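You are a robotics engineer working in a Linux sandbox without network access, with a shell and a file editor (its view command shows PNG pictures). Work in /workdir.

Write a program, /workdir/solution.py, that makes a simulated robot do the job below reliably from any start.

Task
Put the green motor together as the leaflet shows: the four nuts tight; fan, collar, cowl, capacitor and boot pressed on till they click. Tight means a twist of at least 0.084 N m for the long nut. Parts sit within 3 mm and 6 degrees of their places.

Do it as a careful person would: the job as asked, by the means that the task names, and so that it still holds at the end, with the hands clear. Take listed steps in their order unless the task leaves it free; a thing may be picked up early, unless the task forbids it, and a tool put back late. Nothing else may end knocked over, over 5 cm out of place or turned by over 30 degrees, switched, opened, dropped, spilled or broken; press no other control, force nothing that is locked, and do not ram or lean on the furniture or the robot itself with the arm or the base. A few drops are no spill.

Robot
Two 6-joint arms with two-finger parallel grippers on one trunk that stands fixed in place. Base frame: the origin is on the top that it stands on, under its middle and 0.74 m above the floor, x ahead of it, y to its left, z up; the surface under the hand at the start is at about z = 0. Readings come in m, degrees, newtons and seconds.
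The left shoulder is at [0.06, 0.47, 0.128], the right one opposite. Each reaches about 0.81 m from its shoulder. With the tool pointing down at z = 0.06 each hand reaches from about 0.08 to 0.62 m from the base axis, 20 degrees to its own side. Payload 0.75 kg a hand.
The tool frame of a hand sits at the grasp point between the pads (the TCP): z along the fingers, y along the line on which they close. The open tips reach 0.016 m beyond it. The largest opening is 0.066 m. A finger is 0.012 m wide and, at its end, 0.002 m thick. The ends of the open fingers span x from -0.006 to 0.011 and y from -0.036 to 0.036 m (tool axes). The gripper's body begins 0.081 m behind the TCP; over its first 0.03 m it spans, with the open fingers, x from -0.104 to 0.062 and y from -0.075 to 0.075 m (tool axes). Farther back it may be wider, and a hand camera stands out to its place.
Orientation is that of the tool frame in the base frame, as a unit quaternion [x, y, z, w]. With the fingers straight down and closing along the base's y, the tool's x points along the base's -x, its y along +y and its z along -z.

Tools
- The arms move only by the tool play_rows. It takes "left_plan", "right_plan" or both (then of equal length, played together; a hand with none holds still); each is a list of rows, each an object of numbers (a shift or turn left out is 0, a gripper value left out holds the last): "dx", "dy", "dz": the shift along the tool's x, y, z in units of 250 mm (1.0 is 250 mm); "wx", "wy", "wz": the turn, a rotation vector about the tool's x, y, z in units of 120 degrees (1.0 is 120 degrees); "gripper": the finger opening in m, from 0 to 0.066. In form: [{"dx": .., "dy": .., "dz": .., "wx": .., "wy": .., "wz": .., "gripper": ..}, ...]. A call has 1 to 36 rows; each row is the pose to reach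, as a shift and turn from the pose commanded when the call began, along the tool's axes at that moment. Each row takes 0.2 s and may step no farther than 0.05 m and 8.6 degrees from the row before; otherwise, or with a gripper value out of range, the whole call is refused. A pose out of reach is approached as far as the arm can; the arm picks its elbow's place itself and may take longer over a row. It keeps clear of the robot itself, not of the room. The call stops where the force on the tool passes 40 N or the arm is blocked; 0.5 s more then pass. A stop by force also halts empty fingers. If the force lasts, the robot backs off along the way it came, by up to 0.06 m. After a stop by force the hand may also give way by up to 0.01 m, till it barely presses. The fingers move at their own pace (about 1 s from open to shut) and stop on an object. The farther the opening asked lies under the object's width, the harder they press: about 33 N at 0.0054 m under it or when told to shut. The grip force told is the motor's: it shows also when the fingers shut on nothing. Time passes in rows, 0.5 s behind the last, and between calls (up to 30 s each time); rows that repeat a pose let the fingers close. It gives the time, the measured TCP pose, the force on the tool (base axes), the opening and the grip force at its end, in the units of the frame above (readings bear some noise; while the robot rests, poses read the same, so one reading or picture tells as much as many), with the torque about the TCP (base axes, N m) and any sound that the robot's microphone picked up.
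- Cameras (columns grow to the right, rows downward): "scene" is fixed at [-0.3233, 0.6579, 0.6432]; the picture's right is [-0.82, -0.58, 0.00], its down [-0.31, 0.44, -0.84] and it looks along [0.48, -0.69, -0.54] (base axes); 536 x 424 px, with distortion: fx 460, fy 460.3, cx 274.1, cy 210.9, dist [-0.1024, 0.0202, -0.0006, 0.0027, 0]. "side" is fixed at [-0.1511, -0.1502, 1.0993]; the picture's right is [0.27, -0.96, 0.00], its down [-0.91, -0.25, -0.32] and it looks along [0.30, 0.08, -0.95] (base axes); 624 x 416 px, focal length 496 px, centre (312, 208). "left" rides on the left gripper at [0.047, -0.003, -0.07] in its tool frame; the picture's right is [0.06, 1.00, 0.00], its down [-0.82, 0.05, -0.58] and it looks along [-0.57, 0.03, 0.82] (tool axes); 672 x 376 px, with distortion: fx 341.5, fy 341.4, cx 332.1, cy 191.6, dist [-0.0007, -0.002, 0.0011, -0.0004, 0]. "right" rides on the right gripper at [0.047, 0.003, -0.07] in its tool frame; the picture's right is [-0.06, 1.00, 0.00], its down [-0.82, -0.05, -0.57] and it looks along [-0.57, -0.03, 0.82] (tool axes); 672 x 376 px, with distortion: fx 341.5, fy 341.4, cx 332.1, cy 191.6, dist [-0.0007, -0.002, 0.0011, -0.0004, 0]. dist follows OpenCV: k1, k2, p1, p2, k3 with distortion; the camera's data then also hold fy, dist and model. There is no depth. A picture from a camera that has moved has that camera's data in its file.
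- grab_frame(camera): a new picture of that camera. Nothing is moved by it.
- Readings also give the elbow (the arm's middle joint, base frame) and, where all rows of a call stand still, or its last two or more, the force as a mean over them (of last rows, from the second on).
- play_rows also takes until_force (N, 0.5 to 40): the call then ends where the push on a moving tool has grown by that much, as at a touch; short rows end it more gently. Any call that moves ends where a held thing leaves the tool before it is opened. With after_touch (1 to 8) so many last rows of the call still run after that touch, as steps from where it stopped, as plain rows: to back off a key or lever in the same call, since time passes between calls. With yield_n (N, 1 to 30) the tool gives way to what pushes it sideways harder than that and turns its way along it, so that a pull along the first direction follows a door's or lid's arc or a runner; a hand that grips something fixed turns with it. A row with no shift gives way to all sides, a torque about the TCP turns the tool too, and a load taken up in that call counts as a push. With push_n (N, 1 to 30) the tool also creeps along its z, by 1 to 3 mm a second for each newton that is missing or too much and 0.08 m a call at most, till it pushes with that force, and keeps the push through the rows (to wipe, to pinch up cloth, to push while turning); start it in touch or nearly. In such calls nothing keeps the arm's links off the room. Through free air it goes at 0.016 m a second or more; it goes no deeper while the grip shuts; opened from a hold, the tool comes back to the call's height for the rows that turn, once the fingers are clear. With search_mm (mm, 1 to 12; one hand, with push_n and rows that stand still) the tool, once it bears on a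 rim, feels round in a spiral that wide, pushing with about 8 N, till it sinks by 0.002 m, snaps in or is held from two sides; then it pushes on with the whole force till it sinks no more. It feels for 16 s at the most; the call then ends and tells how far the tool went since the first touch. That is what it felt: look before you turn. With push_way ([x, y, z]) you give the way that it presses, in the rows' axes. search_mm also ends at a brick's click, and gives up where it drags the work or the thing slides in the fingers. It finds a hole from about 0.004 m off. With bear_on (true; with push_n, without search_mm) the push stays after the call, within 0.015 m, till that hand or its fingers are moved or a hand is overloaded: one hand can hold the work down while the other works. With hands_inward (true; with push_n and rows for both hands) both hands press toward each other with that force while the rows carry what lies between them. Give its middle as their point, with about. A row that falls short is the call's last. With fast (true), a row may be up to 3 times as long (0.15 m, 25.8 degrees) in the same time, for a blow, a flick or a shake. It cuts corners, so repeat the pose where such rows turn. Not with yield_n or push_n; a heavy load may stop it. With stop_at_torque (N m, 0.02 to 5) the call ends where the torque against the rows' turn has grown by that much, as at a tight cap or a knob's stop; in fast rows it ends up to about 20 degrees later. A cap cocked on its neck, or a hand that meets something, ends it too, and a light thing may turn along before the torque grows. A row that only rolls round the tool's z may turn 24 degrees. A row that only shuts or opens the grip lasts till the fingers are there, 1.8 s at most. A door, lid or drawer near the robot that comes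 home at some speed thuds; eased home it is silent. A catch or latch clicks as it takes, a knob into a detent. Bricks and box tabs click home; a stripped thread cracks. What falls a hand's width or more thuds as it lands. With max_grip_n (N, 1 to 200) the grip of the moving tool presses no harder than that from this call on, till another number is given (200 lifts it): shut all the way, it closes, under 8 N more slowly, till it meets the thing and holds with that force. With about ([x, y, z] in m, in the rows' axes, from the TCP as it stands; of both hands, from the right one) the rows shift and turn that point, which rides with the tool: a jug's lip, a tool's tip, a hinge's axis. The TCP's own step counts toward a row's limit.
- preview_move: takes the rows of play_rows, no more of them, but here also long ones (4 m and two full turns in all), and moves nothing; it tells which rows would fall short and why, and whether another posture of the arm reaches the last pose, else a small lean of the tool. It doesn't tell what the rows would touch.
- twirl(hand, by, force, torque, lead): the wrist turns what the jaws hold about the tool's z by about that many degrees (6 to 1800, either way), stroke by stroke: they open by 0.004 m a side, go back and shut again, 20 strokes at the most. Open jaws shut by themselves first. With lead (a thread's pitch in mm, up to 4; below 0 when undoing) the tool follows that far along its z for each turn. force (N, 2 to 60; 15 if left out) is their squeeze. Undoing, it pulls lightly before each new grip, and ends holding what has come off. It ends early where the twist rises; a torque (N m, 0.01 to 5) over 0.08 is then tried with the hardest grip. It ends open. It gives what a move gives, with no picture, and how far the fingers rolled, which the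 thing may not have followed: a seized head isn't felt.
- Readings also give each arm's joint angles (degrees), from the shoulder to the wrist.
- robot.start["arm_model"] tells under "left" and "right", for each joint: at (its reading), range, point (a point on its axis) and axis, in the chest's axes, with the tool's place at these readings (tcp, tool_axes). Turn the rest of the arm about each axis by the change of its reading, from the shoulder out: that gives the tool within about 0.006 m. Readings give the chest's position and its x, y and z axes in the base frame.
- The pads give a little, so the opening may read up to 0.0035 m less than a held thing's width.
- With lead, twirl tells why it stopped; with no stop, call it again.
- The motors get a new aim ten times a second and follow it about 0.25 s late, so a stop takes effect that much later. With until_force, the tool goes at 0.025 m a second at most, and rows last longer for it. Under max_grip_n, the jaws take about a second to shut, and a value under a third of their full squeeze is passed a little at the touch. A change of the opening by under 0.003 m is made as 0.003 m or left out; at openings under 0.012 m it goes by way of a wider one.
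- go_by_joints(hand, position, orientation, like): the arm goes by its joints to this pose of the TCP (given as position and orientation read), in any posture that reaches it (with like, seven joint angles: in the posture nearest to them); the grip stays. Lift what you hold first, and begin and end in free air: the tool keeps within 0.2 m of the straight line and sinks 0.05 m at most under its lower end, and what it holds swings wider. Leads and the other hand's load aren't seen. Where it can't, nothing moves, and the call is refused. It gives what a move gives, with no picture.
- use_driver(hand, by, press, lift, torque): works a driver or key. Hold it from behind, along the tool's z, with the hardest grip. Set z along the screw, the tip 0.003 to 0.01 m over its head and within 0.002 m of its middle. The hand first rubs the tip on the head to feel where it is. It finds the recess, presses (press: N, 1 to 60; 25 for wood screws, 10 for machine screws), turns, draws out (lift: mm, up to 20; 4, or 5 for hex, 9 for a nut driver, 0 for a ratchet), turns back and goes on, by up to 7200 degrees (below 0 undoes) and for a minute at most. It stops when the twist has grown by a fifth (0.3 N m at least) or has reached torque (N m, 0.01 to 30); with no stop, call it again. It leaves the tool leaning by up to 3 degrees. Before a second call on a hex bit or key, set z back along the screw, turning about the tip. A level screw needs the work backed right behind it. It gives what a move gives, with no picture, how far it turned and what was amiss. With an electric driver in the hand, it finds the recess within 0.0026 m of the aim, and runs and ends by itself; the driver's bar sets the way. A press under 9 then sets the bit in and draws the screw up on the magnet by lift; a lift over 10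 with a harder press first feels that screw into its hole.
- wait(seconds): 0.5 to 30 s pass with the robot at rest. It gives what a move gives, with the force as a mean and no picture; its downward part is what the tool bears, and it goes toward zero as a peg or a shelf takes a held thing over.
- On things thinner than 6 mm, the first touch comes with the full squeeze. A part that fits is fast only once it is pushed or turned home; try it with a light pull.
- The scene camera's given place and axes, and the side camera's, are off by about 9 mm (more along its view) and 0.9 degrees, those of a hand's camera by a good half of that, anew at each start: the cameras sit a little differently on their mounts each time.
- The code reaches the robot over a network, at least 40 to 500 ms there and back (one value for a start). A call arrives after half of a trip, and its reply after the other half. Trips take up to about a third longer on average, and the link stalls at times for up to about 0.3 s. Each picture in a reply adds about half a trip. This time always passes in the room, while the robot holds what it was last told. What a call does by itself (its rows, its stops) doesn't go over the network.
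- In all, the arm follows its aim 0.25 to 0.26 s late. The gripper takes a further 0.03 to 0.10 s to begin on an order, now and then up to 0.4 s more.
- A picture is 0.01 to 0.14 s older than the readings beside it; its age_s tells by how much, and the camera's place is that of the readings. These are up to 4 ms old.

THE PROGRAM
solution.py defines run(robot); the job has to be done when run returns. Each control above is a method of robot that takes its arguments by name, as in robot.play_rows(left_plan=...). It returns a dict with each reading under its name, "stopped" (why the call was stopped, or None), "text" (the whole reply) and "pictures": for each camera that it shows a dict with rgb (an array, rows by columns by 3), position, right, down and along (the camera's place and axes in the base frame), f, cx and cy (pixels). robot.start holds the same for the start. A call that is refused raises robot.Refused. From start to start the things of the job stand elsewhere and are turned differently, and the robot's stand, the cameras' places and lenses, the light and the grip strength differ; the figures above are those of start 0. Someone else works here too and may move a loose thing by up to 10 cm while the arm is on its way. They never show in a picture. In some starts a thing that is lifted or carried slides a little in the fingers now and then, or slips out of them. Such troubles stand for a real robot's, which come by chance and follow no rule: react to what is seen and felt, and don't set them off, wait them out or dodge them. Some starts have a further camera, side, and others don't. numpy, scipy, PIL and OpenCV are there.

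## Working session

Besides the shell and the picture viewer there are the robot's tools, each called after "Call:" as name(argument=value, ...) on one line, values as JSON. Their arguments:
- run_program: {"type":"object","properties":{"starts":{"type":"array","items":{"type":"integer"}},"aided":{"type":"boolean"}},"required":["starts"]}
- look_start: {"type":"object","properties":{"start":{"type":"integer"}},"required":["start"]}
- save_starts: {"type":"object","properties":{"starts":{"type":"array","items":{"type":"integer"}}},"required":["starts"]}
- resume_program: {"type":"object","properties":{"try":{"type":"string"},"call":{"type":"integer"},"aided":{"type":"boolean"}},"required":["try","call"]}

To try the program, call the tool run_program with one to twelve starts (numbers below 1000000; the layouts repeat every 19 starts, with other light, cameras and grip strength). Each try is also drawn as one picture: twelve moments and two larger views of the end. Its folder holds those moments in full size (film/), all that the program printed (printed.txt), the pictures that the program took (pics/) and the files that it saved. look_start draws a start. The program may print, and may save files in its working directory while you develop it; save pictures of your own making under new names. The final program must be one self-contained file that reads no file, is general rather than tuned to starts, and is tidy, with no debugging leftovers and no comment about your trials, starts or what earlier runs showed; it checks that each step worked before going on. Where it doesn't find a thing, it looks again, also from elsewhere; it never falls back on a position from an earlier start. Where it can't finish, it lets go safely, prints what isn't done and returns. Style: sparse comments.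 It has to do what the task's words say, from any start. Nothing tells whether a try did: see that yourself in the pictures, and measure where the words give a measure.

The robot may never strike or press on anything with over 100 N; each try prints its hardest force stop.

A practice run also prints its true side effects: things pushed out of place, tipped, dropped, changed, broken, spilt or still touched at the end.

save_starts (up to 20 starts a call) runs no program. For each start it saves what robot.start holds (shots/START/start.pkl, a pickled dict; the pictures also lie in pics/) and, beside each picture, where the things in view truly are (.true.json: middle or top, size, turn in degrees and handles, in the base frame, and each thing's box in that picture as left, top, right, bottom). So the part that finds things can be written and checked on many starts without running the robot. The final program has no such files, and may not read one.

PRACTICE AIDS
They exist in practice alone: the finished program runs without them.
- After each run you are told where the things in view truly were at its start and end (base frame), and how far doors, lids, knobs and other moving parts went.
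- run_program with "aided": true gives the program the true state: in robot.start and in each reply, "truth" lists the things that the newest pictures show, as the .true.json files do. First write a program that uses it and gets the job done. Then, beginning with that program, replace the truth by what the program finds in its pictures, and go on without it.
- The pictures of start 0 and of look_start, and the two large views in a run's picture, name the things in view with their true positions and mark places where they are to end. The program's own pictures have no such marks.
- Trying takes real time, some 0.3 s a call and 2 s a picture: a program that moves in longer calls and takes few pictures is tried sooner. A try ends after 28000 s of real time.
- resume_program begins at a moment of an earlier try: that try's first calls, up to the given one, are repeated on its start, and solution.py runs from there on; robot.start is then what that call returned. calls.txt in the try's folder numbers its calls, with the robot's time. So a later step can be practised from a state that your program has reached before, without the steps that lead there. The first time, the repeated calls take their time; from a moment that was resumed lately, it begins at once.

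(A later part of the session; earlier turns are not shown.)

View /workdir/runs/002_start1/pics/000_scene.png

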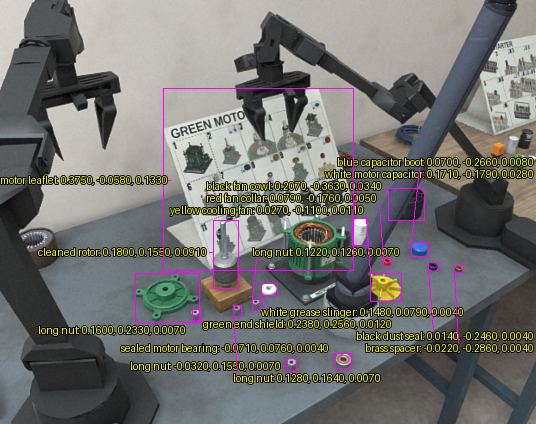

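View /workdir/runs/002_start1/pics/000_right.png

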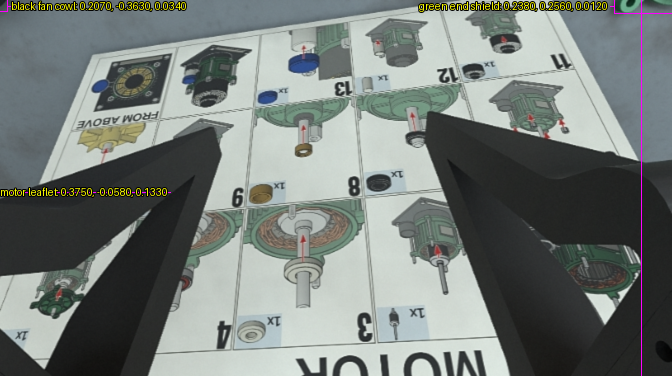

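```bash
cd /workdir; mkdir -p dev v; cat > dev/tab.py <<'E'
import json,pickle,glob,collections,numpy as np,cv2
T=collections.defaultdict(list)
for s in range(19):
    d=pickle.load(open(f'shots/{s}/start.pkl','rb'))
    print(s,list(d['pictures']),d['left_position'],d['right_position'],d['left_orientation'],d['right_orientation'],d['chest position'],d['chest axes'][0], d['pictures']['scene']['position'], d['pictures'].get('side',{}).get('position'), [ (d['pictures'][c]['rgb'].shape[:2],d['pictures'][c]['f']) for c in d['pictures']])
    seen=set()
    for f in glob.glob(f'shots/{s}/pics/*.true.json'):
        for t in json.load(open(f))['things']:
            k=(t['name'],tuple(t['centre']))
            if k in seen: continue
            seen.add(k); T[t['name']].append((s,t['centre'],t['yaw'],t['size'],t['foot_top_z']))
for n,v in T.items():
    print(n,v[0][3],v[0][4], set(tuple(x[3]) for x in v))
    print('   ',' '.join(f"{s}:({c[0]:.3f},{c[1]:.3f},{y:.0f})" for s,c,y,_,_ in v))
for cam in ('scene','side'):
  ims=[]
  for s in range(19):
    d=pickle.load(open(f'shots/{s}/start.pkl','rb'))
    if cam in d['pictures']:
        im=cv2.resize(d['pictures'][cam]['rgb'][:,:,::-1],(536,400)).copy(); cv2.putText(im,str(s),(5,25),0,1,(0,0,255),2); ims.append(im)
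  for k in range(0,len(ims),9):
    g=ims[k:k+9]; g+= [np.zeros_like(ims[0])]*(9-len(g))
    cv2.imwrite(f'v/{cam}{k//9}.png',np.vstack([np.hstack(g[i:i+3]) for i in (0,3,6)]))
E
python3 dev/tab.py; python3 -c "
import numpy,scipy,cv2,PIL;print(numpy.__version__,scipy.__version__,cv2.__version__,PIL.__version__)
import importlib
for m in ['matplotlib','mujoco','numba','torch','sklearn','skimage']:
    print(m, importlib.util.find_spec(m) is not None)
"
```

```text
0 ['scene', 'right', 'left', 'side'] [0.2592, 0.3597, 0.3046] [0.3001, -0.47, 0.3243] [0.0, 1.0, 0.004, -0.007] [0.002, 1.0, 0.001, -0.008] [0.0, -0.0001, 0.1281] [1.0, 0.0, 0.0] [-0.3233  0.6579  0.6432] [-0.1511 -0.1502  1.0993] [((424, 536), 460.0), ((376, 672), 341.5), ((376, 672), 341.5), ((416, 624), 496.2)]
1 ['scene', 'right', 'left', 'side'] [0.2922, 0.3456, 0.3271] [0.2868, -0.0255, 0.2645] [0.0, 1.0, 0.004, -0.007] [-0.004, 1.0, -0.01, -0.005] [-0.0, 0.0, 0.1279] [1.0, -0.0002, 0.0] [-0.4689  0.4925  0.6546] [-0.1833 -0.0019  1.0538] [((424, 536), 498.3), ((376, 672), 341.5), ((376, 672), 341.5), ((416, 624), 571.5)]
2 ['scene', 'right', 'left', 'side'] [0.3222, 0.3432, 0.2674] [0.3003, -0.4696, 0.3239] [0.001, 1.0, 0.004, -0.008] [-0.003, 1.0, -0.001, -0.008] [-0.0001, 0.0, 0.1279] [1.0, 0.0, 0.0] [-0.2793  0.5439  0.7896] [-0.158  -0.2929  1.056 ] [((424, 536), 430.1), ((376, 672), 341.5), ((376, 672), 341.5), ((416, 624), 517.0)]
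3 ['scene', 'right', 'left', 'side'] [0.3903, 0.3872, 0.2667] [0.3, -0.4693, 0.324] [0.0, 1.0, 0.003, -0.01] [0.0, 1.0, -0.001, -0.008] [-0.0001, 0.0001, 0.128] [1.0, 0.0, 0.0] [-0.5433  0.6384  0.5357] [-0.0649 -0.0389  1.1726] [((424, 536), 522.8), ((376, 672), 341.5), ((376, 672), 341.5), ((416, 624), 350.9)]
4 ['scene', 'right', 'left', 'side'] [0.286, 0.3872, 0.3716] [0.3, -0.4698, 0.3242] [0.0, 1.0, 0.003, -0.008] [0.0, 1.0, -0.001, -0.009] [-0.0001, -0.0, 0.1279] [1.0, 0.0, 0.0] [-0.3768  0.6098  0.7452] [-0.1059  0.2105  1.1084] [((424, 536), 455.5), ((376, 672), 341.5), ((376, 672), 341.5), ((416, 624), 432.7)]
5 ['scene', 'right', 'left', 'side'] [0.2769, 0.3974, 0.3539] [0.2999, -0.4699, 0.3238] [0.001, 1.0, 0.003, -0.007] [-0.003, 1.0, 0.0, -0.009] [0.0001, -0.0001, 0.128] [1.0, 0.0, 0.0] [-0.3447  0.6423  0.735 ] [-0.1821  0.1915  1.0979] [((424, 536), 449.9), ((376, 672), 341.5), ((376, 672), 341.5), ((416, 624), 334.2)]
6 ['scene', 'right', 'left', 'side'] [0.2847, 0.3071, 0.3246] [0.3005, -0.4695, 0.3242] [0.001, 1.0, 0.004, -0.007] [-0.003, 1.0, -0.001, -0.008] [-0.0, -0.0, 0.1281] [1.0, 0.0, 0.0] [-0.2612  0.6533  0.7171] [-0.1655 -0.2857  1.077 ] [((424, 536), 455.3), ((376, 672), 341.5), ((376, 672), 341.5), ((416, 624), 564.1)]
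7 ['scene', 'right', 'left', 'side'] [0.3403, 0.2906, 0.2665] [0.2844, -0.0442, 0.2643] [0.001, 1.0, 0.005, -0.008] [-0.004, 1.0, -0.01, -0.006] [0.0002, -0.0001, 0.1278] [1.0, -0.0002, 0.0] [-0.4232  0.4814  0.6572] [0.0601 0.2206 1.0346] [((424, 536), 483.8), ((376, 672), 341.5), ((376, 672), 341.5), ((416, 624), 547.5)]
8 ['scene', 'right', 'left', 'side'] [0.3545, 0.3865, 0.267] [0.3005, -0.4695, 0.3243] [-0.001, 1.0, 0.003, -0.01] [0.003, 1.0, -0.001, -0.008] [0.0, 0.0, 0.1281] [1.0, 0.0, 0.0] [-0.4253  0.5611  0.7357] [-2.1610e-01 -8.0000e-04  1.1076e+00] [((424, 536), 465.2), ((376, 672), 341.5), ((376, 672), 341.5), ((416, 624), 515.6)]
9 ['scene', 'right', 'left', 'side'] [0.3655, 0.4204, 0.306] [0.3005, -0.4701, 0.324] [0.0, 1.0, 0.002, -0.01] [0.003, 1.0, 0.0, -0.009] [-0.0001, -0.0, 0.128] [1.0, 0.0, 0.0] [-0.3706 -0.4645  0.9381] [-0.1362  0.154   1.1334] [((424, 536), 443.1), ((376, 672), 341.5), ((376, 672), 341.5), ((416, 624), 384.7)]
10 ['scene', 'right', 'left', 'side'] [0.2954, 0.1955, 0.2659] [0.3005, -0.4699, 0.3245] [0.003, 1.0, 0.007, -0.007] [0.003, 1.0, 0.0, -0.008] [-0.0, -0.0001, 0.128] [1.0, 0.0, 0.0] [-0.3671  0.59    0.685 ] [-0.1341 -0.1247  1.1104] [((424, 536), 450.3), ((376, 672), 341.5), ((376, 672), 341.5), ((416, 624), 511.1)]
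11 ['scene', 'right', 'left', 'side'] [0.3128, 0.3632, 0.2671] [0.3003, -0.4711, 0.3237] [0.0, 1.0, 0.004, -0.009] [0.004, 1.0, 0.001, -0.009] [-0.0, -0.0001, 0.1279] [1.0, 0.0, 0.0] [-0.367   0.6511  1.1403] [-0.0942  0.0347  1.0938] [((424, 536), 497.4), ((376, 672), 341.5), ((376, 672), 341.5), ((416, 624), 404.5)]
12 ['scene', 'right', 'left', 'side'] [0.3069, 0.3477, 0.3457] [0.3001, -0.4698, 0.3245] [-0.001, 1.0, 0.003, -0.009] [-0.003, 1.0, -0.001, -0.008] [0.0, -0.0001, 0.1279] [1.0, 0.0, 0.0] [-0.3741  0.4445  0.8651] [-0.0867 -0.2248  1.1164] [((424, 536), 447.6), ((376, 672), 341.5), ((376, 672), 341.5), ((416, 624), 507.2)]
13 ['scene', 'right', 'left', 'side'] [0.3418, 0.365, 0.2935] [0.3004, -0.4702, 0.324] [0.001, 1.0, 0.003, -0.009] [0.003, 1.0, 0.001, -0.008] [0.0002, 0.0001, 0.128] [1.0, 0.0, 0.0] [-0.3985  0.3705  0.9238] [-0.1451 -0.3344  1.0893] [((424, 536), 504.2), ((376, 672), 341.5), ((376, 672), 341.5), ((416, 624), 430.5)]
14 ['scene', 'right', 'left', 'side'] [0.2961, 0.2969, 0.3386] [0.2865, -0.0259, 0.2645] [-0.001, 1.0, 0.004, -0.007] [-0.004, 1.0, -0.01, -0.005] [-0.0001, 0.0, 0.128] [1.0, -0.0002, 0.0] [-0.3759  0.4535  0.8442] [-0.2639  0.0285  1.429 ] [((424, 536), 490.5), ((376, 672), 341.5), ((376, 672), 341.5), ((416, 624), 571.5)]
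15 ['scene', 'right', 'left', 'side'] [0.2989, 0.2936, 0.3422] [0.2859, -0.0311, 0.2645] [0.001, 1.0, 0.005, -0.008] [-0.005, 1.0, -0.01, -0.006] [0.0001, 0.0001, 0.128] [1.0, -0.0002, 0.0] [-0.5322 -0.4406  0.7879] [-0.089   0.2852  1.0749] [((424, 536), 433.5), ((376, 672), 341.5), ((376, 672), 341.5), ((416, 624), 412.5)]
16 ['scene', 'right', 'left', 'side'] [0.2711, 0.3195, 0.339] [0.3, -0.4694, 0.324] [0.001, 1.0, 0.005, -0.007] [-0.003, 1.0, -0.001, -0.009] [0.0001, 0.0, 0.1281] [1.0, 0.0, 0.0] [-0.5136 -0.5832  0.7564] [-0.2484  0.0063  1.0947] [((424, 536), 474.1), ((376, 672), 341.5), ((376, 672), 341.5), ((416, 624), 487.7)]
17 ['scene', 'right', 'left', 'side'] [0.308, 0.3601, 0.335] [0.3001, -0.47, 0.3245] [0.0, 1.0, 0.003, -0.009] [-0.003, 1.0, -0.001, -0.008] [-0.0001, 0.0, 0.128] [1.0, 0.0, 0.0] [-0.3249 -0.4399  0.9725] [-0.3442 -0.0175  1.4301] [((424, 536), 425.8), ((376, 672), 341.5), ((376, 672), 341.5), ((416, 624), 571.5)]
18 ['scene', 'right', 'left', 'side'] [0.3382, 0.4764, 0.3234] [0.3004, -0.469, 0.3238] [0.001, 1.0, 0.001, -0.009] [-0.002, 1.0, -0.001, -0.009] [-0.0001, -0.0002, 0.1278] [1.0, 0.0, 0.0] [-0.4636  0.6914  0.7137] [ 0.0722 -0.0706  1.2045] [((424, 536), 472.5), ((376, 672), 341.5), ((376, 672), 341.5), ((416, 624), 545.0)]
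cleaned rotor [0.045, 0.045, 0.165] [0.008, 0.173] {(0.045, 0.045, 0.165)}
    0:(0.180,0.155,-90) 1:(0.180,0.155,-90) 2:(0.230,0.155,-90) 3:(0.230,0.155,-90) 4:(0.180,0.155,-90) 5:(0.180,0.155,-90) 6:(0.230,0.155,-90) 7:(0.230,0.105,-90) 8:(0.180,0.155,-90) 9:(0.180,0.155,-90) 10:(0.230,0.105,-90) 11:(0.180,0.155,-90) 12:(0.180,0.155,-90) 13:(0.180,0.155,-90) 14:(0.180,0.155,-90) 15:(0.230,0.105,-90) 16:(0.180,0.155,-90) 17:(0.180,0.155,-90) 18:(0.180,0.155,-90)
white grease slinger [0.03, 0.03, 0.008] [0.0, 0.008] {(0.03, 0.03, 0.008)}
    0:(0.033,0.115,-114) 1:(0.148,0.079,-64) 2:(0.106,0.034,-86) 3:(0.132,0.089,-59) 4:(0.077,0.160,-106) 5:(0.046,0.090,-101) 6:(0.086,0.028,-81) 7:(0.233,0.032,-103) 8:(0.095,0.067,-102) 9:(0.200,0.068,-100) 10:(0.171,0.098,-102) 11:(0.022,0.137,-82) 12:(0.095,0.072,-105) 13:(0.098,0.148,-126) 14:(0.047,0.105,-70) 15:(0.105,0.054,-102) 16:(0.124,0.130,-101) 17:(0.114,0.089,-102) 18:(-0.060,0.075,-106)
sealed motor bearing [0.026, 0.026, 0.008] [0.0, 0.008] {(0.026, 0.026, 0.008)}
    0:(0.105,0.096,-101) 1:(-0.071,0.076,-93) 2:(0.103,0.094,-84) 3:(0.047,0.075,-68) 4:(0.085,0.070,-60) 5:(-0.008,0.145,-72) 6:(0.178,0.095,-102) 7:(0.046,0.085,-62) 8:(-0.068,0.114,-71) 9:(0.135,0.103,-84) 10:(0.109,-0.008,-121) 11:(-0.059,0.143,-118) 12:(0.038,0.093,-99) 13:(-0.017,0.143,-55) 14:(-0.053,0.078,-80) 15:(-0.012,0.092,-88) 16:(-0.056,0.087,-105) 17:(-0.067,0.136,-97) 18:(0.005,0.144,-61)
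green end shield [0.095, 0.095, 0.024] [0.0, 0.024] {(0.095, 0.095, 0.024)}
    0:(0.226,0.321,-85) 1:(0.238,0.256,-88) 2:(0.221,0.268,-81) 3:(0.325,0.285,-113) 4:(0.212,0.298,-78) 5:(0.167,0.254,-95) 6:(0.202,0.315,-96) 7:(0.268,0.221,-63) 8:(0.194,0.283,-94) 9:(0.159,0.262,-124) 10:(0.219,0.274,-79) 11:(0.293,0.247,-100) 12:(0.178,0.283,-103) 13:(0.199,0.322,-85) 14:(0.194,0.260,-89) 15:(0.210,0.266,-54) 16:(0.249,0.272,-102) 17:(0.141,0.293,-87) 18:(0.162,0.283,-56)
black dust seal [0.02, 0.02, 0.008] [0.0, 0.008] {(0.02, 0.02, 0.008)}
    0:(-0.016,-0.101,-105) 1:(0.014,-0.246,-95) 2:(0.177,-0.233,-78) 3:(0.131,-0.221,-89) 4:(-0.005,-0.127,-87) 5:(-0.025,-0.084,-82) 6:(0.026,-0.167,-130) 7:(0.064,-0.232,-96) 8:(0.004,-0.174,-121) 9:(-0.024,-0.075,-67) 10:(0.046,-0.109,-53) 11:(-0.071,-0.070,-57) 12:(-0.052,-0.091,-81) 13:(0.106,-0.261,-95) 14:(-0.004,-0.108,-87) 15:(0.060,-0.167,-79) 16:(-0.040,-0.155,-83) 17:(-0.017,-0.218,-101) 18:(-0.043,-0.141,-90)
brass spacer [0.016, 0.016, 0.008] [0.0, 0.008] {(0.016, 0.016, 0.008)}
    0:(-0.076,-0.132,-65) 1:(-0.022,-0.286,-115) 2:(0.018,-0.136,-104) 4:(-0.039,-0.182,-109) 6:(0.135,-0.207,-56) 7:(0.138,-0.289,-67) 8:(-0.046,-0.119,-111) 9:(0.046,-0.121,-127) 10:(-0.004,-0.231,-92) 11:(0.096,-0.234,-94) 12:(-0.012,-0.108,-76) 13:(-0.048,-0.131,-57) 14:(-0.070,-0.236,-73) 15:(-0.002,-0.273,-58) 16:(0.002,-0.220,-91) 17:(0.068,-0.267,-107) 18:(-0.030,-0.209,-89)
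long nut [0.013, 0.015, 0.014] [0.0, 0.014] {(0.013, 0.015, 0.014)}
    0:(0.143,0.234,-99) 0:(0.044,0.288,-93) 0:(-0.030,0.096,-67) 0:(0.091,0.324,-66) 1:(0.160,0.233,-52) 1:(-0.032,0.155,-63) 1:(0.122,0.126,-110) 1:(0.128,0.164,-124) 2:(0.034,0.141,-75) 2:(0.018,0.251,-108) 2:(0.091,0.189,-101) 2:(0.172,0.347,-96) 3:(0.005,0.161,-99) 3:(0.018,0.293,-61) 3:(0.184,0.101,-71) 3:(0.174,0.224,-73) 4:(0.014,0.186,-84) 4:(0.189,0.215,-98) 4:(0.020,0.142,-94) 4:(0.035,0.304,-57) 5:(0.047,0.185,-104) 5:(-0.042,0.241,-57) 5:(-0.077,0.132,-118) 5:(0.008,0.247,-63) 6:(0.040,0.087,-77) 6:(0.056,0.172,-97) 6:(0.019,0.173,-126) 6:(0.102,0.206,-74) 7:(0.173,0.112,-92) 7:(0.088,0.134,-94) 7:(0.100,0.036,-62) 7:(0.046,0.248,-104) 8:(0.059,0.208,-76) 8:(0.062,0.291,-94) 8:(-0.030,0.235,-84) 8:(0.090,0.340,-114) 9:(0.074,0.098,-64) 9:(-0.028,0.164,-60) 9:(-0.005,0.130,-103) 10:(0.035,0.114,-119) 10:(0.001,0.161,-117) 10:(0.144,0.147,-123) 10:(0.001,0.255,-70) 11:(0.184,0.101,-101) 11:(-0.034,0.268,-70) 11:(0.138,0.232,-70) 11:(0.119,0.326,-51) 12:(0.080,0.234,-91) 12:(0.079,0.313,-69) 12:(-0.070,0.167,-57) 12:(0.023,0.187,-69) 13:(0.025,0.169,-113) 13:(0.190,0.225,-71) 13:(0.105,0.272,-68) 13:(0.029,0.249,-121) 14:(0.120,0.091,-74) 14:(0.031,0.176,-122) 14:(-0.041,0.141,-87) 14:(0.011,0.255,-92) 15:(0.003,0.168,-91) 15:(0.028,0.108,-94) 15:(0.052,0.188,-77) 15:(0.118,0.293,-67) 16:(0.012,0.142,-80) 16:(-0.042,0.266,-98) 16:(0.061,0.226,-56) 16:(0.049,0.309,-121) 17:(0.106,0.185,-75) 17:(0.073,0.183,-75) 17:(0.003,0.122,-70) 17:(-0.007,0.251,-107) 18:(0.048,0.251,-90) 18:(-0.046,0.241,-76) 18:(-0.052,0.204,-105) 18:(-0.008,0.284,-90)
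yellow cooling fan [0.074, 0.074, 0.022] [0.0, 0.022] {(0.074, 0.074, 0.022)}
    0:(0.087,-0.143,-81) 1:(0.027,-0.110,-96) 2:(0.149,-0.137,-84) 3:(0.133,-0.130,-94) 4:(0.183,-0.175,-81) 5:(0.153,-0.151,-91) 6:(0.264,-0.229,-108) 7:(0.041,-0.149,-114) 8:(0.104,-0.193,-76) 9:(0.133,-0.156,-64) 10:(0.217,-0.244,-79) 11:(0.018,-0.110,-63) 12:(0.194,-0.149,-79) 13:(0.079,-0.153,-70) 14:(0.120,-0.192,-70) 15:(0.207,-0.283,-100) 16:(0.084,-0.159,-104) 17:(0.216,-0.190,-94) 18:(0.073,-0.217,-97)
red fan collar [0.017, 0.017, 0.009] [0.0, 0.009] {(0.017, 0.017, 0.009)}
    0:(0.011,-0.345,-126) 1:(0.079,-0.176,-93) 2:(0.113,-0.282,-97) 3:(0.022,-0.280,-98) 4:(0.053,-0.292,-88) 5:(0.007,-0.242,-119) 6:(0.187,-0.215,-79) 7:(0.032,-0.319,-80) 8:(0.019,-0.284,-93) 9:(0.054,-0.206,-57) 10:(0.007,-0.322,-70) 11:(-0.074,-0.256,-69) 12:(0.022,-0.342,-122) 13:(-0.045,-0.288,-122) 14:(0.124,-0.327,-107) 15:(0.109,-0.334,-113) 16:(-0.049,-0.210,-100) 17:(-0.057,-0.224,-117) 18:(-0.029,-0.279,-121)
black fan cowl [0.088, 0.088, 0.068] [0.0, 0.069] {(0.088, 0.088, 0.068)}
    0:(0.232,-0.315,-112) 1:(0.207,-0.363,-65) 2:(0.342,-0.289,-79) 3:(0.292,-0.288,-96) 4:(0.261,-0.328,-119) 5:(0.211,-0.339,-58) 6:(0.241,-0.360,-53) 7:(0.257,-0.348,-68) 8:(0.291,-0.351,-118) 9:(0.214,-0.313,-67) 10:(0.306,-0.397,-80) 11:(0.204,-0.323,-74) 12:(0.302,-0.263,-92) 13:(0.223,-0.376,-73) 14:(0.311,-0.332,-80) 15:(0.343,-0.330,-65) 16:(0.194,-0.325,-100) 17:(0.304,-0.329,-52) 18:(0.309,-0.289,-62)
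white motor capacitor [0.03, 0.03, 0.056] [0.0, 0.056] {(0.03, 0.03, 0.056)}
    0:(0.208,-0.155,-60) 1:(0.171,-0.179,-71) 2:(0.227,-0.170,-97) 3:(0.249,-0.130,-66) 4:(0.292,-0.179,-89) 5:(0.176,-0.227,-103) 6:(0.124,-0.131,-116) 7:(0.195,-0.187,-125) 8:(0.247,-0.109,-73) 9:(0.243,-0.172,-83) 10:(0.125,-0.187,-60) 11:(0.237,-0.133,-98) 12:(0.100,-0.119,-74) 13:(0.181,-0.147,-105) 14:(0.203,-0.146,-93) 15:(0.287,-0.218,-58) 16:(0.236,-0.085,-86) 17:(0.168,-0.263,-78) 18:(0.189,-0.161,-68)
blue capacitor boot [0.036, 0.036, 0.015] [0.0, 0.015] {(0.036, 0.036, 0.015)}
    0:(0.083,-0.271,-61) 1:(0.070,-0.266,-118) 2:(0.199,-0.335,-118) 3:(0.156,-0.332,-87) 4:(0.071,-0.231,-53) 5:(0.103,-0.236,-60) 6:(0.139,-0.300,-115) 7:(0.222,-0.248,-91) 8:(0.107,-0.324,-128) 9:(0.001,-0.260,-81) 10:(0.172,-0.331,-61) 11:(0.219,-0.205,-120) 12:(0.124,-0.258,-92) 13:(0.009,-0.253,-99) 14:(0.179,-0.287,-121) 15:(0.227,-0.394,-92) 16:(0.098,-0.246,-105) 17:(0.059,-0.175,-103) 18:(0.069,-0.320,-103)
winding wire coil [0.11, 0.105, 0.018] [0.0, 0.018] {(0.11, 0.105, 0.018)}
    0:(0.500,-0.400,-70) 4:(0.500,-0.400,-70) 5:(0.500,-0.400,-70) 6:(0.550,-0.400,-70) 9:(0.500,-0.400,-70) 10:(0.550,-0.450,-70) 16:(0.500,-0.400,-70) 17:(0.500,-0.400,-70)
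motor leaflet [0.42, 0.193, 0.265] [0.0, 0.265] {(0.42, 0.193, 0.265)}
    1:(0.375,-0.058,-86) 7:(0.476,0.021,-82) 12:(0.413,0.107,-79) 14:(0.418,0.097,-81) 15:(0.461,0.064,-103)
stripped grey stator [0.09, 0.086, 0.048] [0.0, 0.048] {(0.09, 0.086, 0.048)}
    2:(0.560,0.440,-70) 3:(0.560,0.440,-70) 5:(0.510,0.440,-70) 8:(0.510,0.440,-70) 9:(0.510,0.440,-70) 11:(0.510,0.440,-70) 13:(0.510,0.440,-70) 18:(0.510,0.440,-70)
scrap tray [0.13, 0.1, 0.025] [0.0, 0.025] {(0.13, 0.1, 0.025)}
    3:(0.220,0.650,-90)
2.3.5 1.16.1 4.12.0 12.3.0
matplotlib False
mujoco True
numba False
torch False
sklearn False
skimage False
```

View /workdir/v/scene0.png

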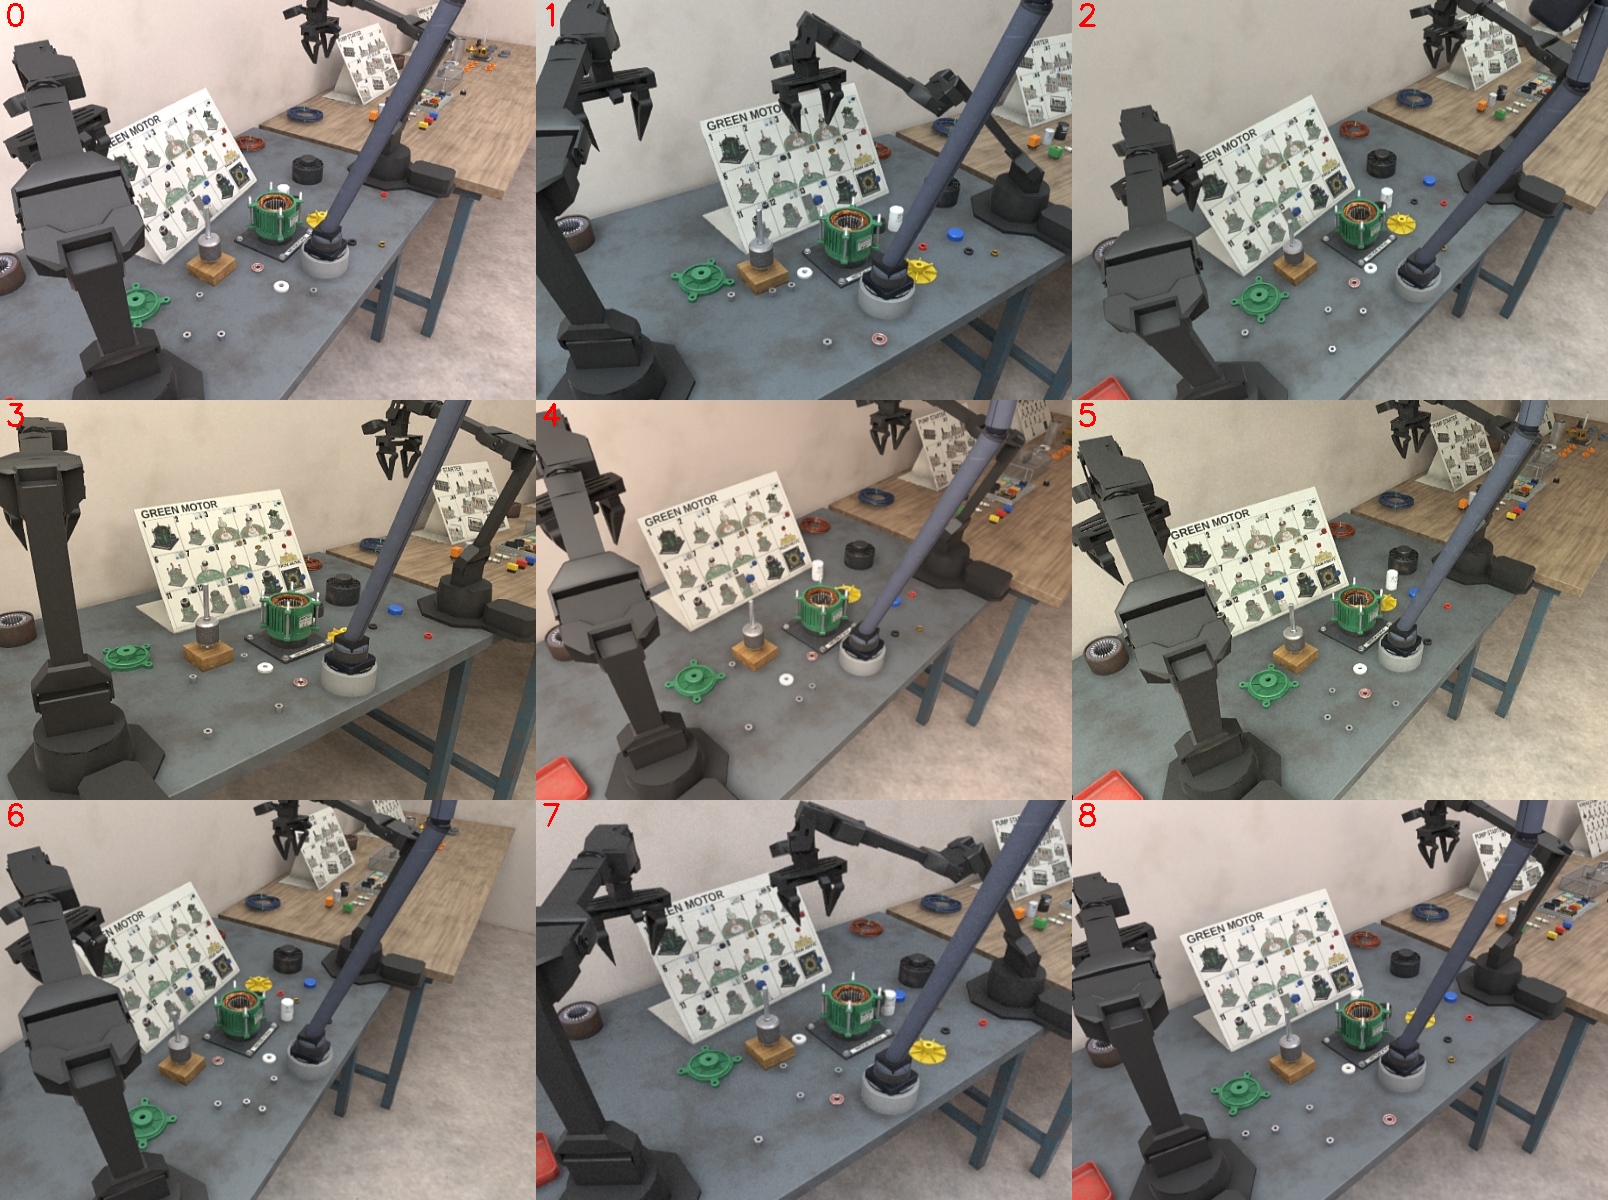

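View /workdir/v/scene1.png

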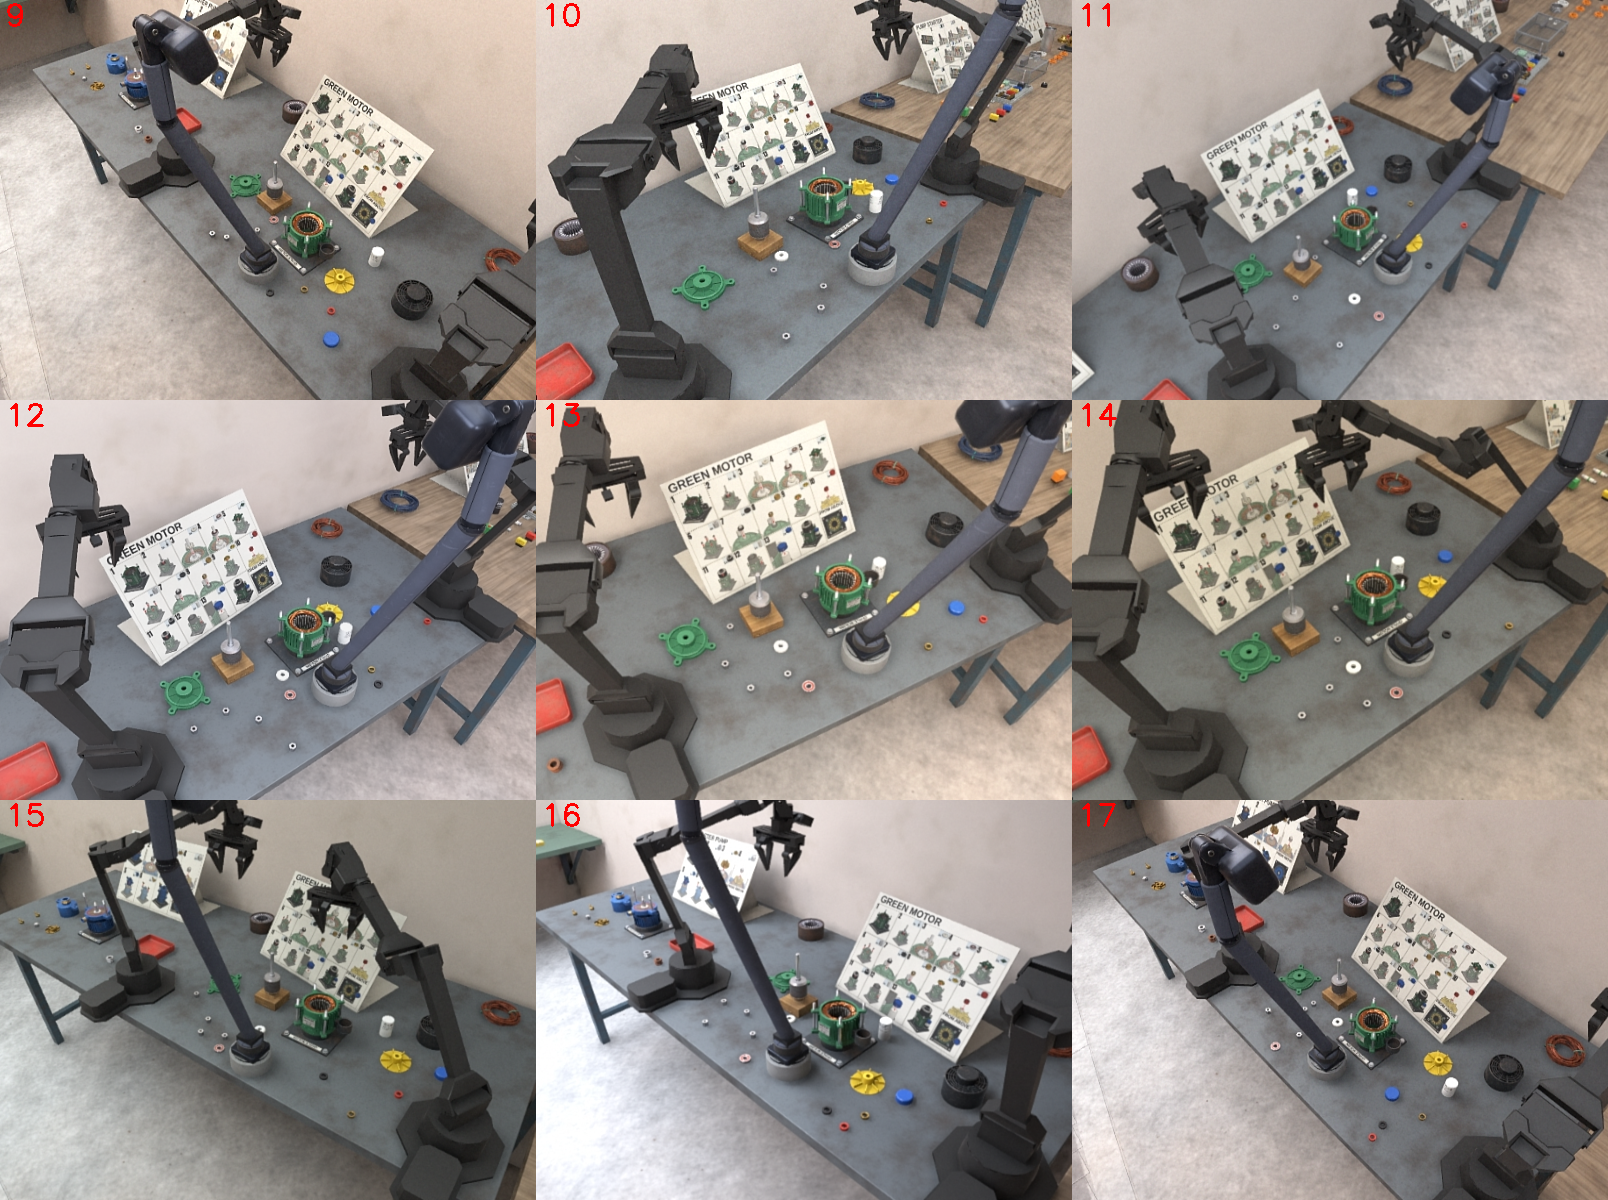

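View /workdir/v/side0.png

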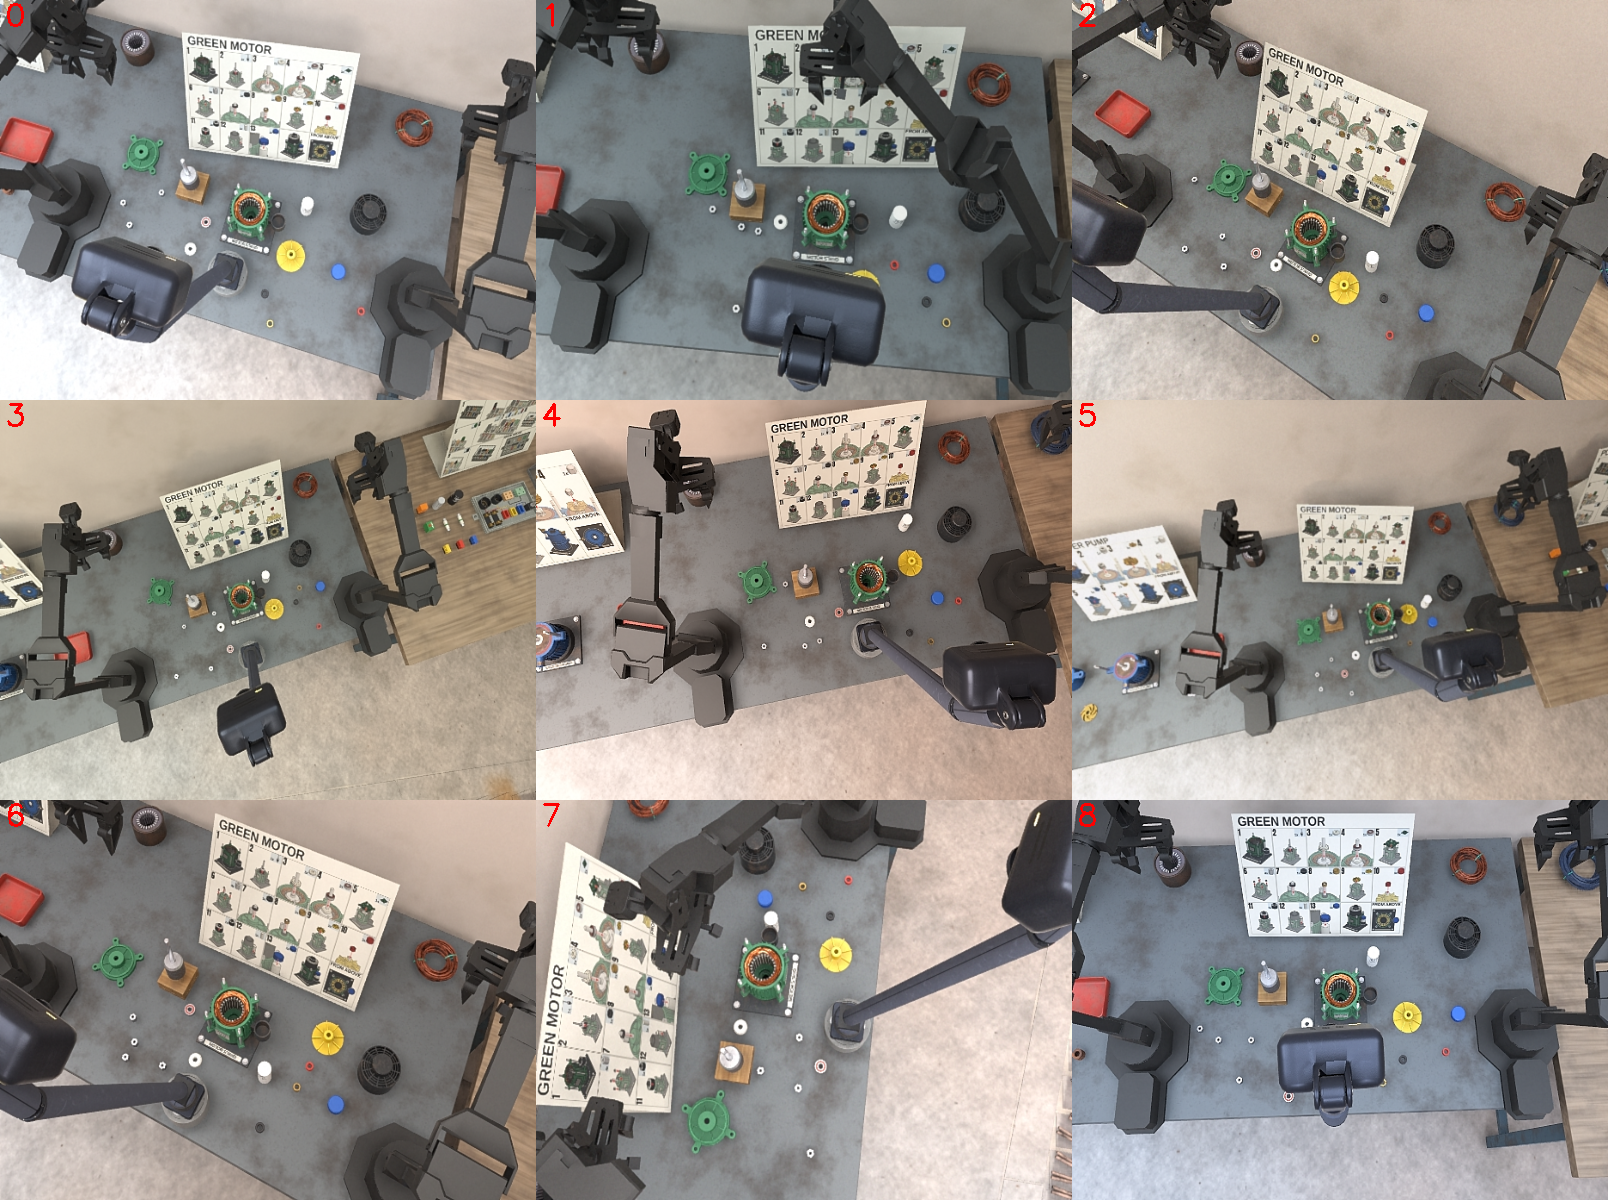

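View /workdir/v/side1.png

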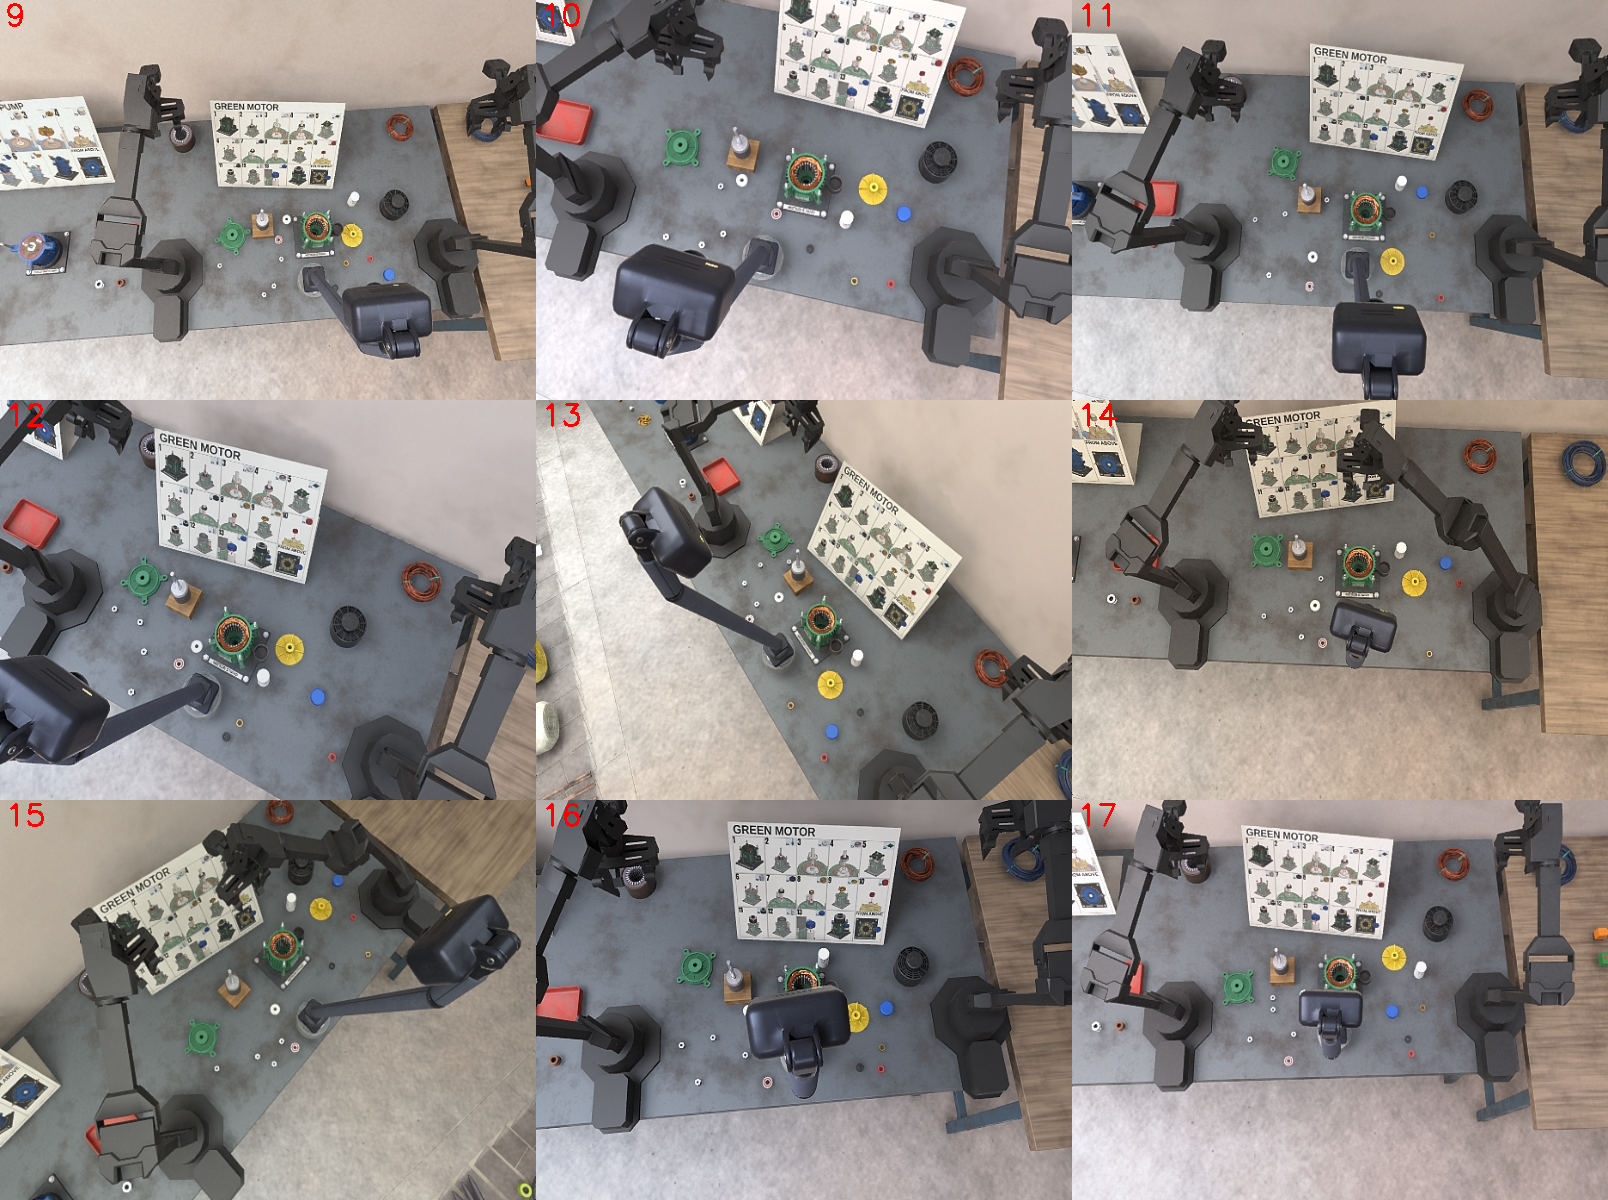

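```bash
cd /workdir; cat > dev/lib0.py <<'E'
import numpy as np, cv2, pickle, os, sys, time
from scipy.spatial.transform import Rotation as Rot
np.set_printoptions(precision=4, suppress=True, linewidth=160)
DOWN=np.array([[-1.,0,0],[0,1,0],[0,0,-1]])
def Rz(a): return Rot.from_euler('z',a,degrees=True).as_matrix()
def Ry(a): return Rot.from_euler('y',a,degrees=True).as_matrix()
def Rx(a): return Rot.from_euler('x',a,degrees=True).as_matrix()
LOG=[]
class Arm:
    def __init__(s,robot,side):
        s.r=robot; s.side=side; s.take(robot.start); s.cp=s.p.copy(); s.cR=s.R.copy()
    def take(s,d):
        s.d=d
        s.p=np.array(d[s.side+'_position']); s.R=Rot.from_quat(d[s.side+'_orientation']).as_matrix()
        s.F=np.array(d[s.side+'_contact_force']); s.w=d[s.side+'_grip_width']; s.q=np.array(d[s.side+'_joint angles'])
    def rows(s,poses,grip=None):
        out=[]
        for p,R in poses:
            t=s.cR.T@(p-s.cp)/0.25; w=np.degrees(Rot.from_matrix(s.cR.T@R).as_rotvec())/120
            row=dict(zip(('dx','dy','dz','wx','wy','wz'),map(float,[*t,*w])))
            if grip is not None: row['gripper']=grip
            out.append(row)
        return out
    def play(s,poses,grip=None,**kw):
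        d=s.r.play_rows(**{s.side+'_plan':s.rows(poses,grip)},**kw)
        s.take(d); s.cp,s.cR=poses[-1][0].copy(),poses[-1][1].copy()
        LOG.append(('play',s.side,s.cp,s.cR,grip,kw,{k:v for k,v in d.items() if k!='pictures'}))
        return d
    def go(s,p,R=None,grip=None,step=0.04,hold=1,**kw):
        p=np.array(p,float); R=s.cR if R is None else R
        rv=Rot.from_matrix(s.cR.T@R).as_rotvec()
        n=int(max(1,np.ceil(np.linalg.norm(p-s.cp)/step),np.ceil(np.degrees(np.linalg.norm(rv))/8)))
        poses=[(s.cp+(p-s.cp)*k/n, s.cR@Rot.from_rotvec(rv*k/n).as_matrix()) for k in range(1,n+1)]+[(p,R)]*hold
        while poses:
            d=s.play(poses[:36],grip,**kw); poses=poses[36:]
            if d['stopped']: print('stopped',d['stopped']); break
        return d
    def err(s): return (s.p-s.cp)*1000, np.degrees(Rot.from_matrix(s.R@s.cR.T).as_rotvec())
def snap(robot,cam,name):
    d=robot.grab_frame(camera=cam)
    pic=d['pictures'][cam]
    cv2.imwrite(name+'.png',pic['rgb'][:,:,::-1])
    LOG.append(('snap',cam,name,d))
    return d
def dump(): pickle.dump(LOG,open('log.pkl','wb'))
E
cat > dev/e1.py <<'E'
def run(robot):
    print(os.getcwd(), os.path.exists('/workdir/dev'), sys.version)
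    print([a for a in dir(robot) if not a.startswith('_')])
    for t in robot.start.get('truth',[]): print(t)
    L=Arm(robot,'left'); R=Arm(robot,'right')
    d=R.go(R.p+[0,0,0.08]); print(d['text']); print(d.keys(), list(d['pictures'])); print(R.err())
    d=R.go([0.25,-0.33,0.35],Rz(20)@DOWN); print(R.err())
    k=0
    for y in (-0.13,-0.03,0.07):
        for (x,z) in ((0.385,0.30),(0.335,0.235),(0.285,0.19)):
            d=R.go([x,y,z],Ry(-10)@DOWN,hold=2); print(R.err(),R.F)
            d=snap(robot,'right',f'leaf{k}'); k+=1
        d=R.go([0.28,y+0.05,0.33],Ry(-10)@DOWN,hold=2)
    print(d['text']); print(d.keys())
    for t in d.get('truth',[]): print(t)
    dump()
E
cat dev/lib0.py dev/e1.py > solution.py
```

```text
(no output)
```

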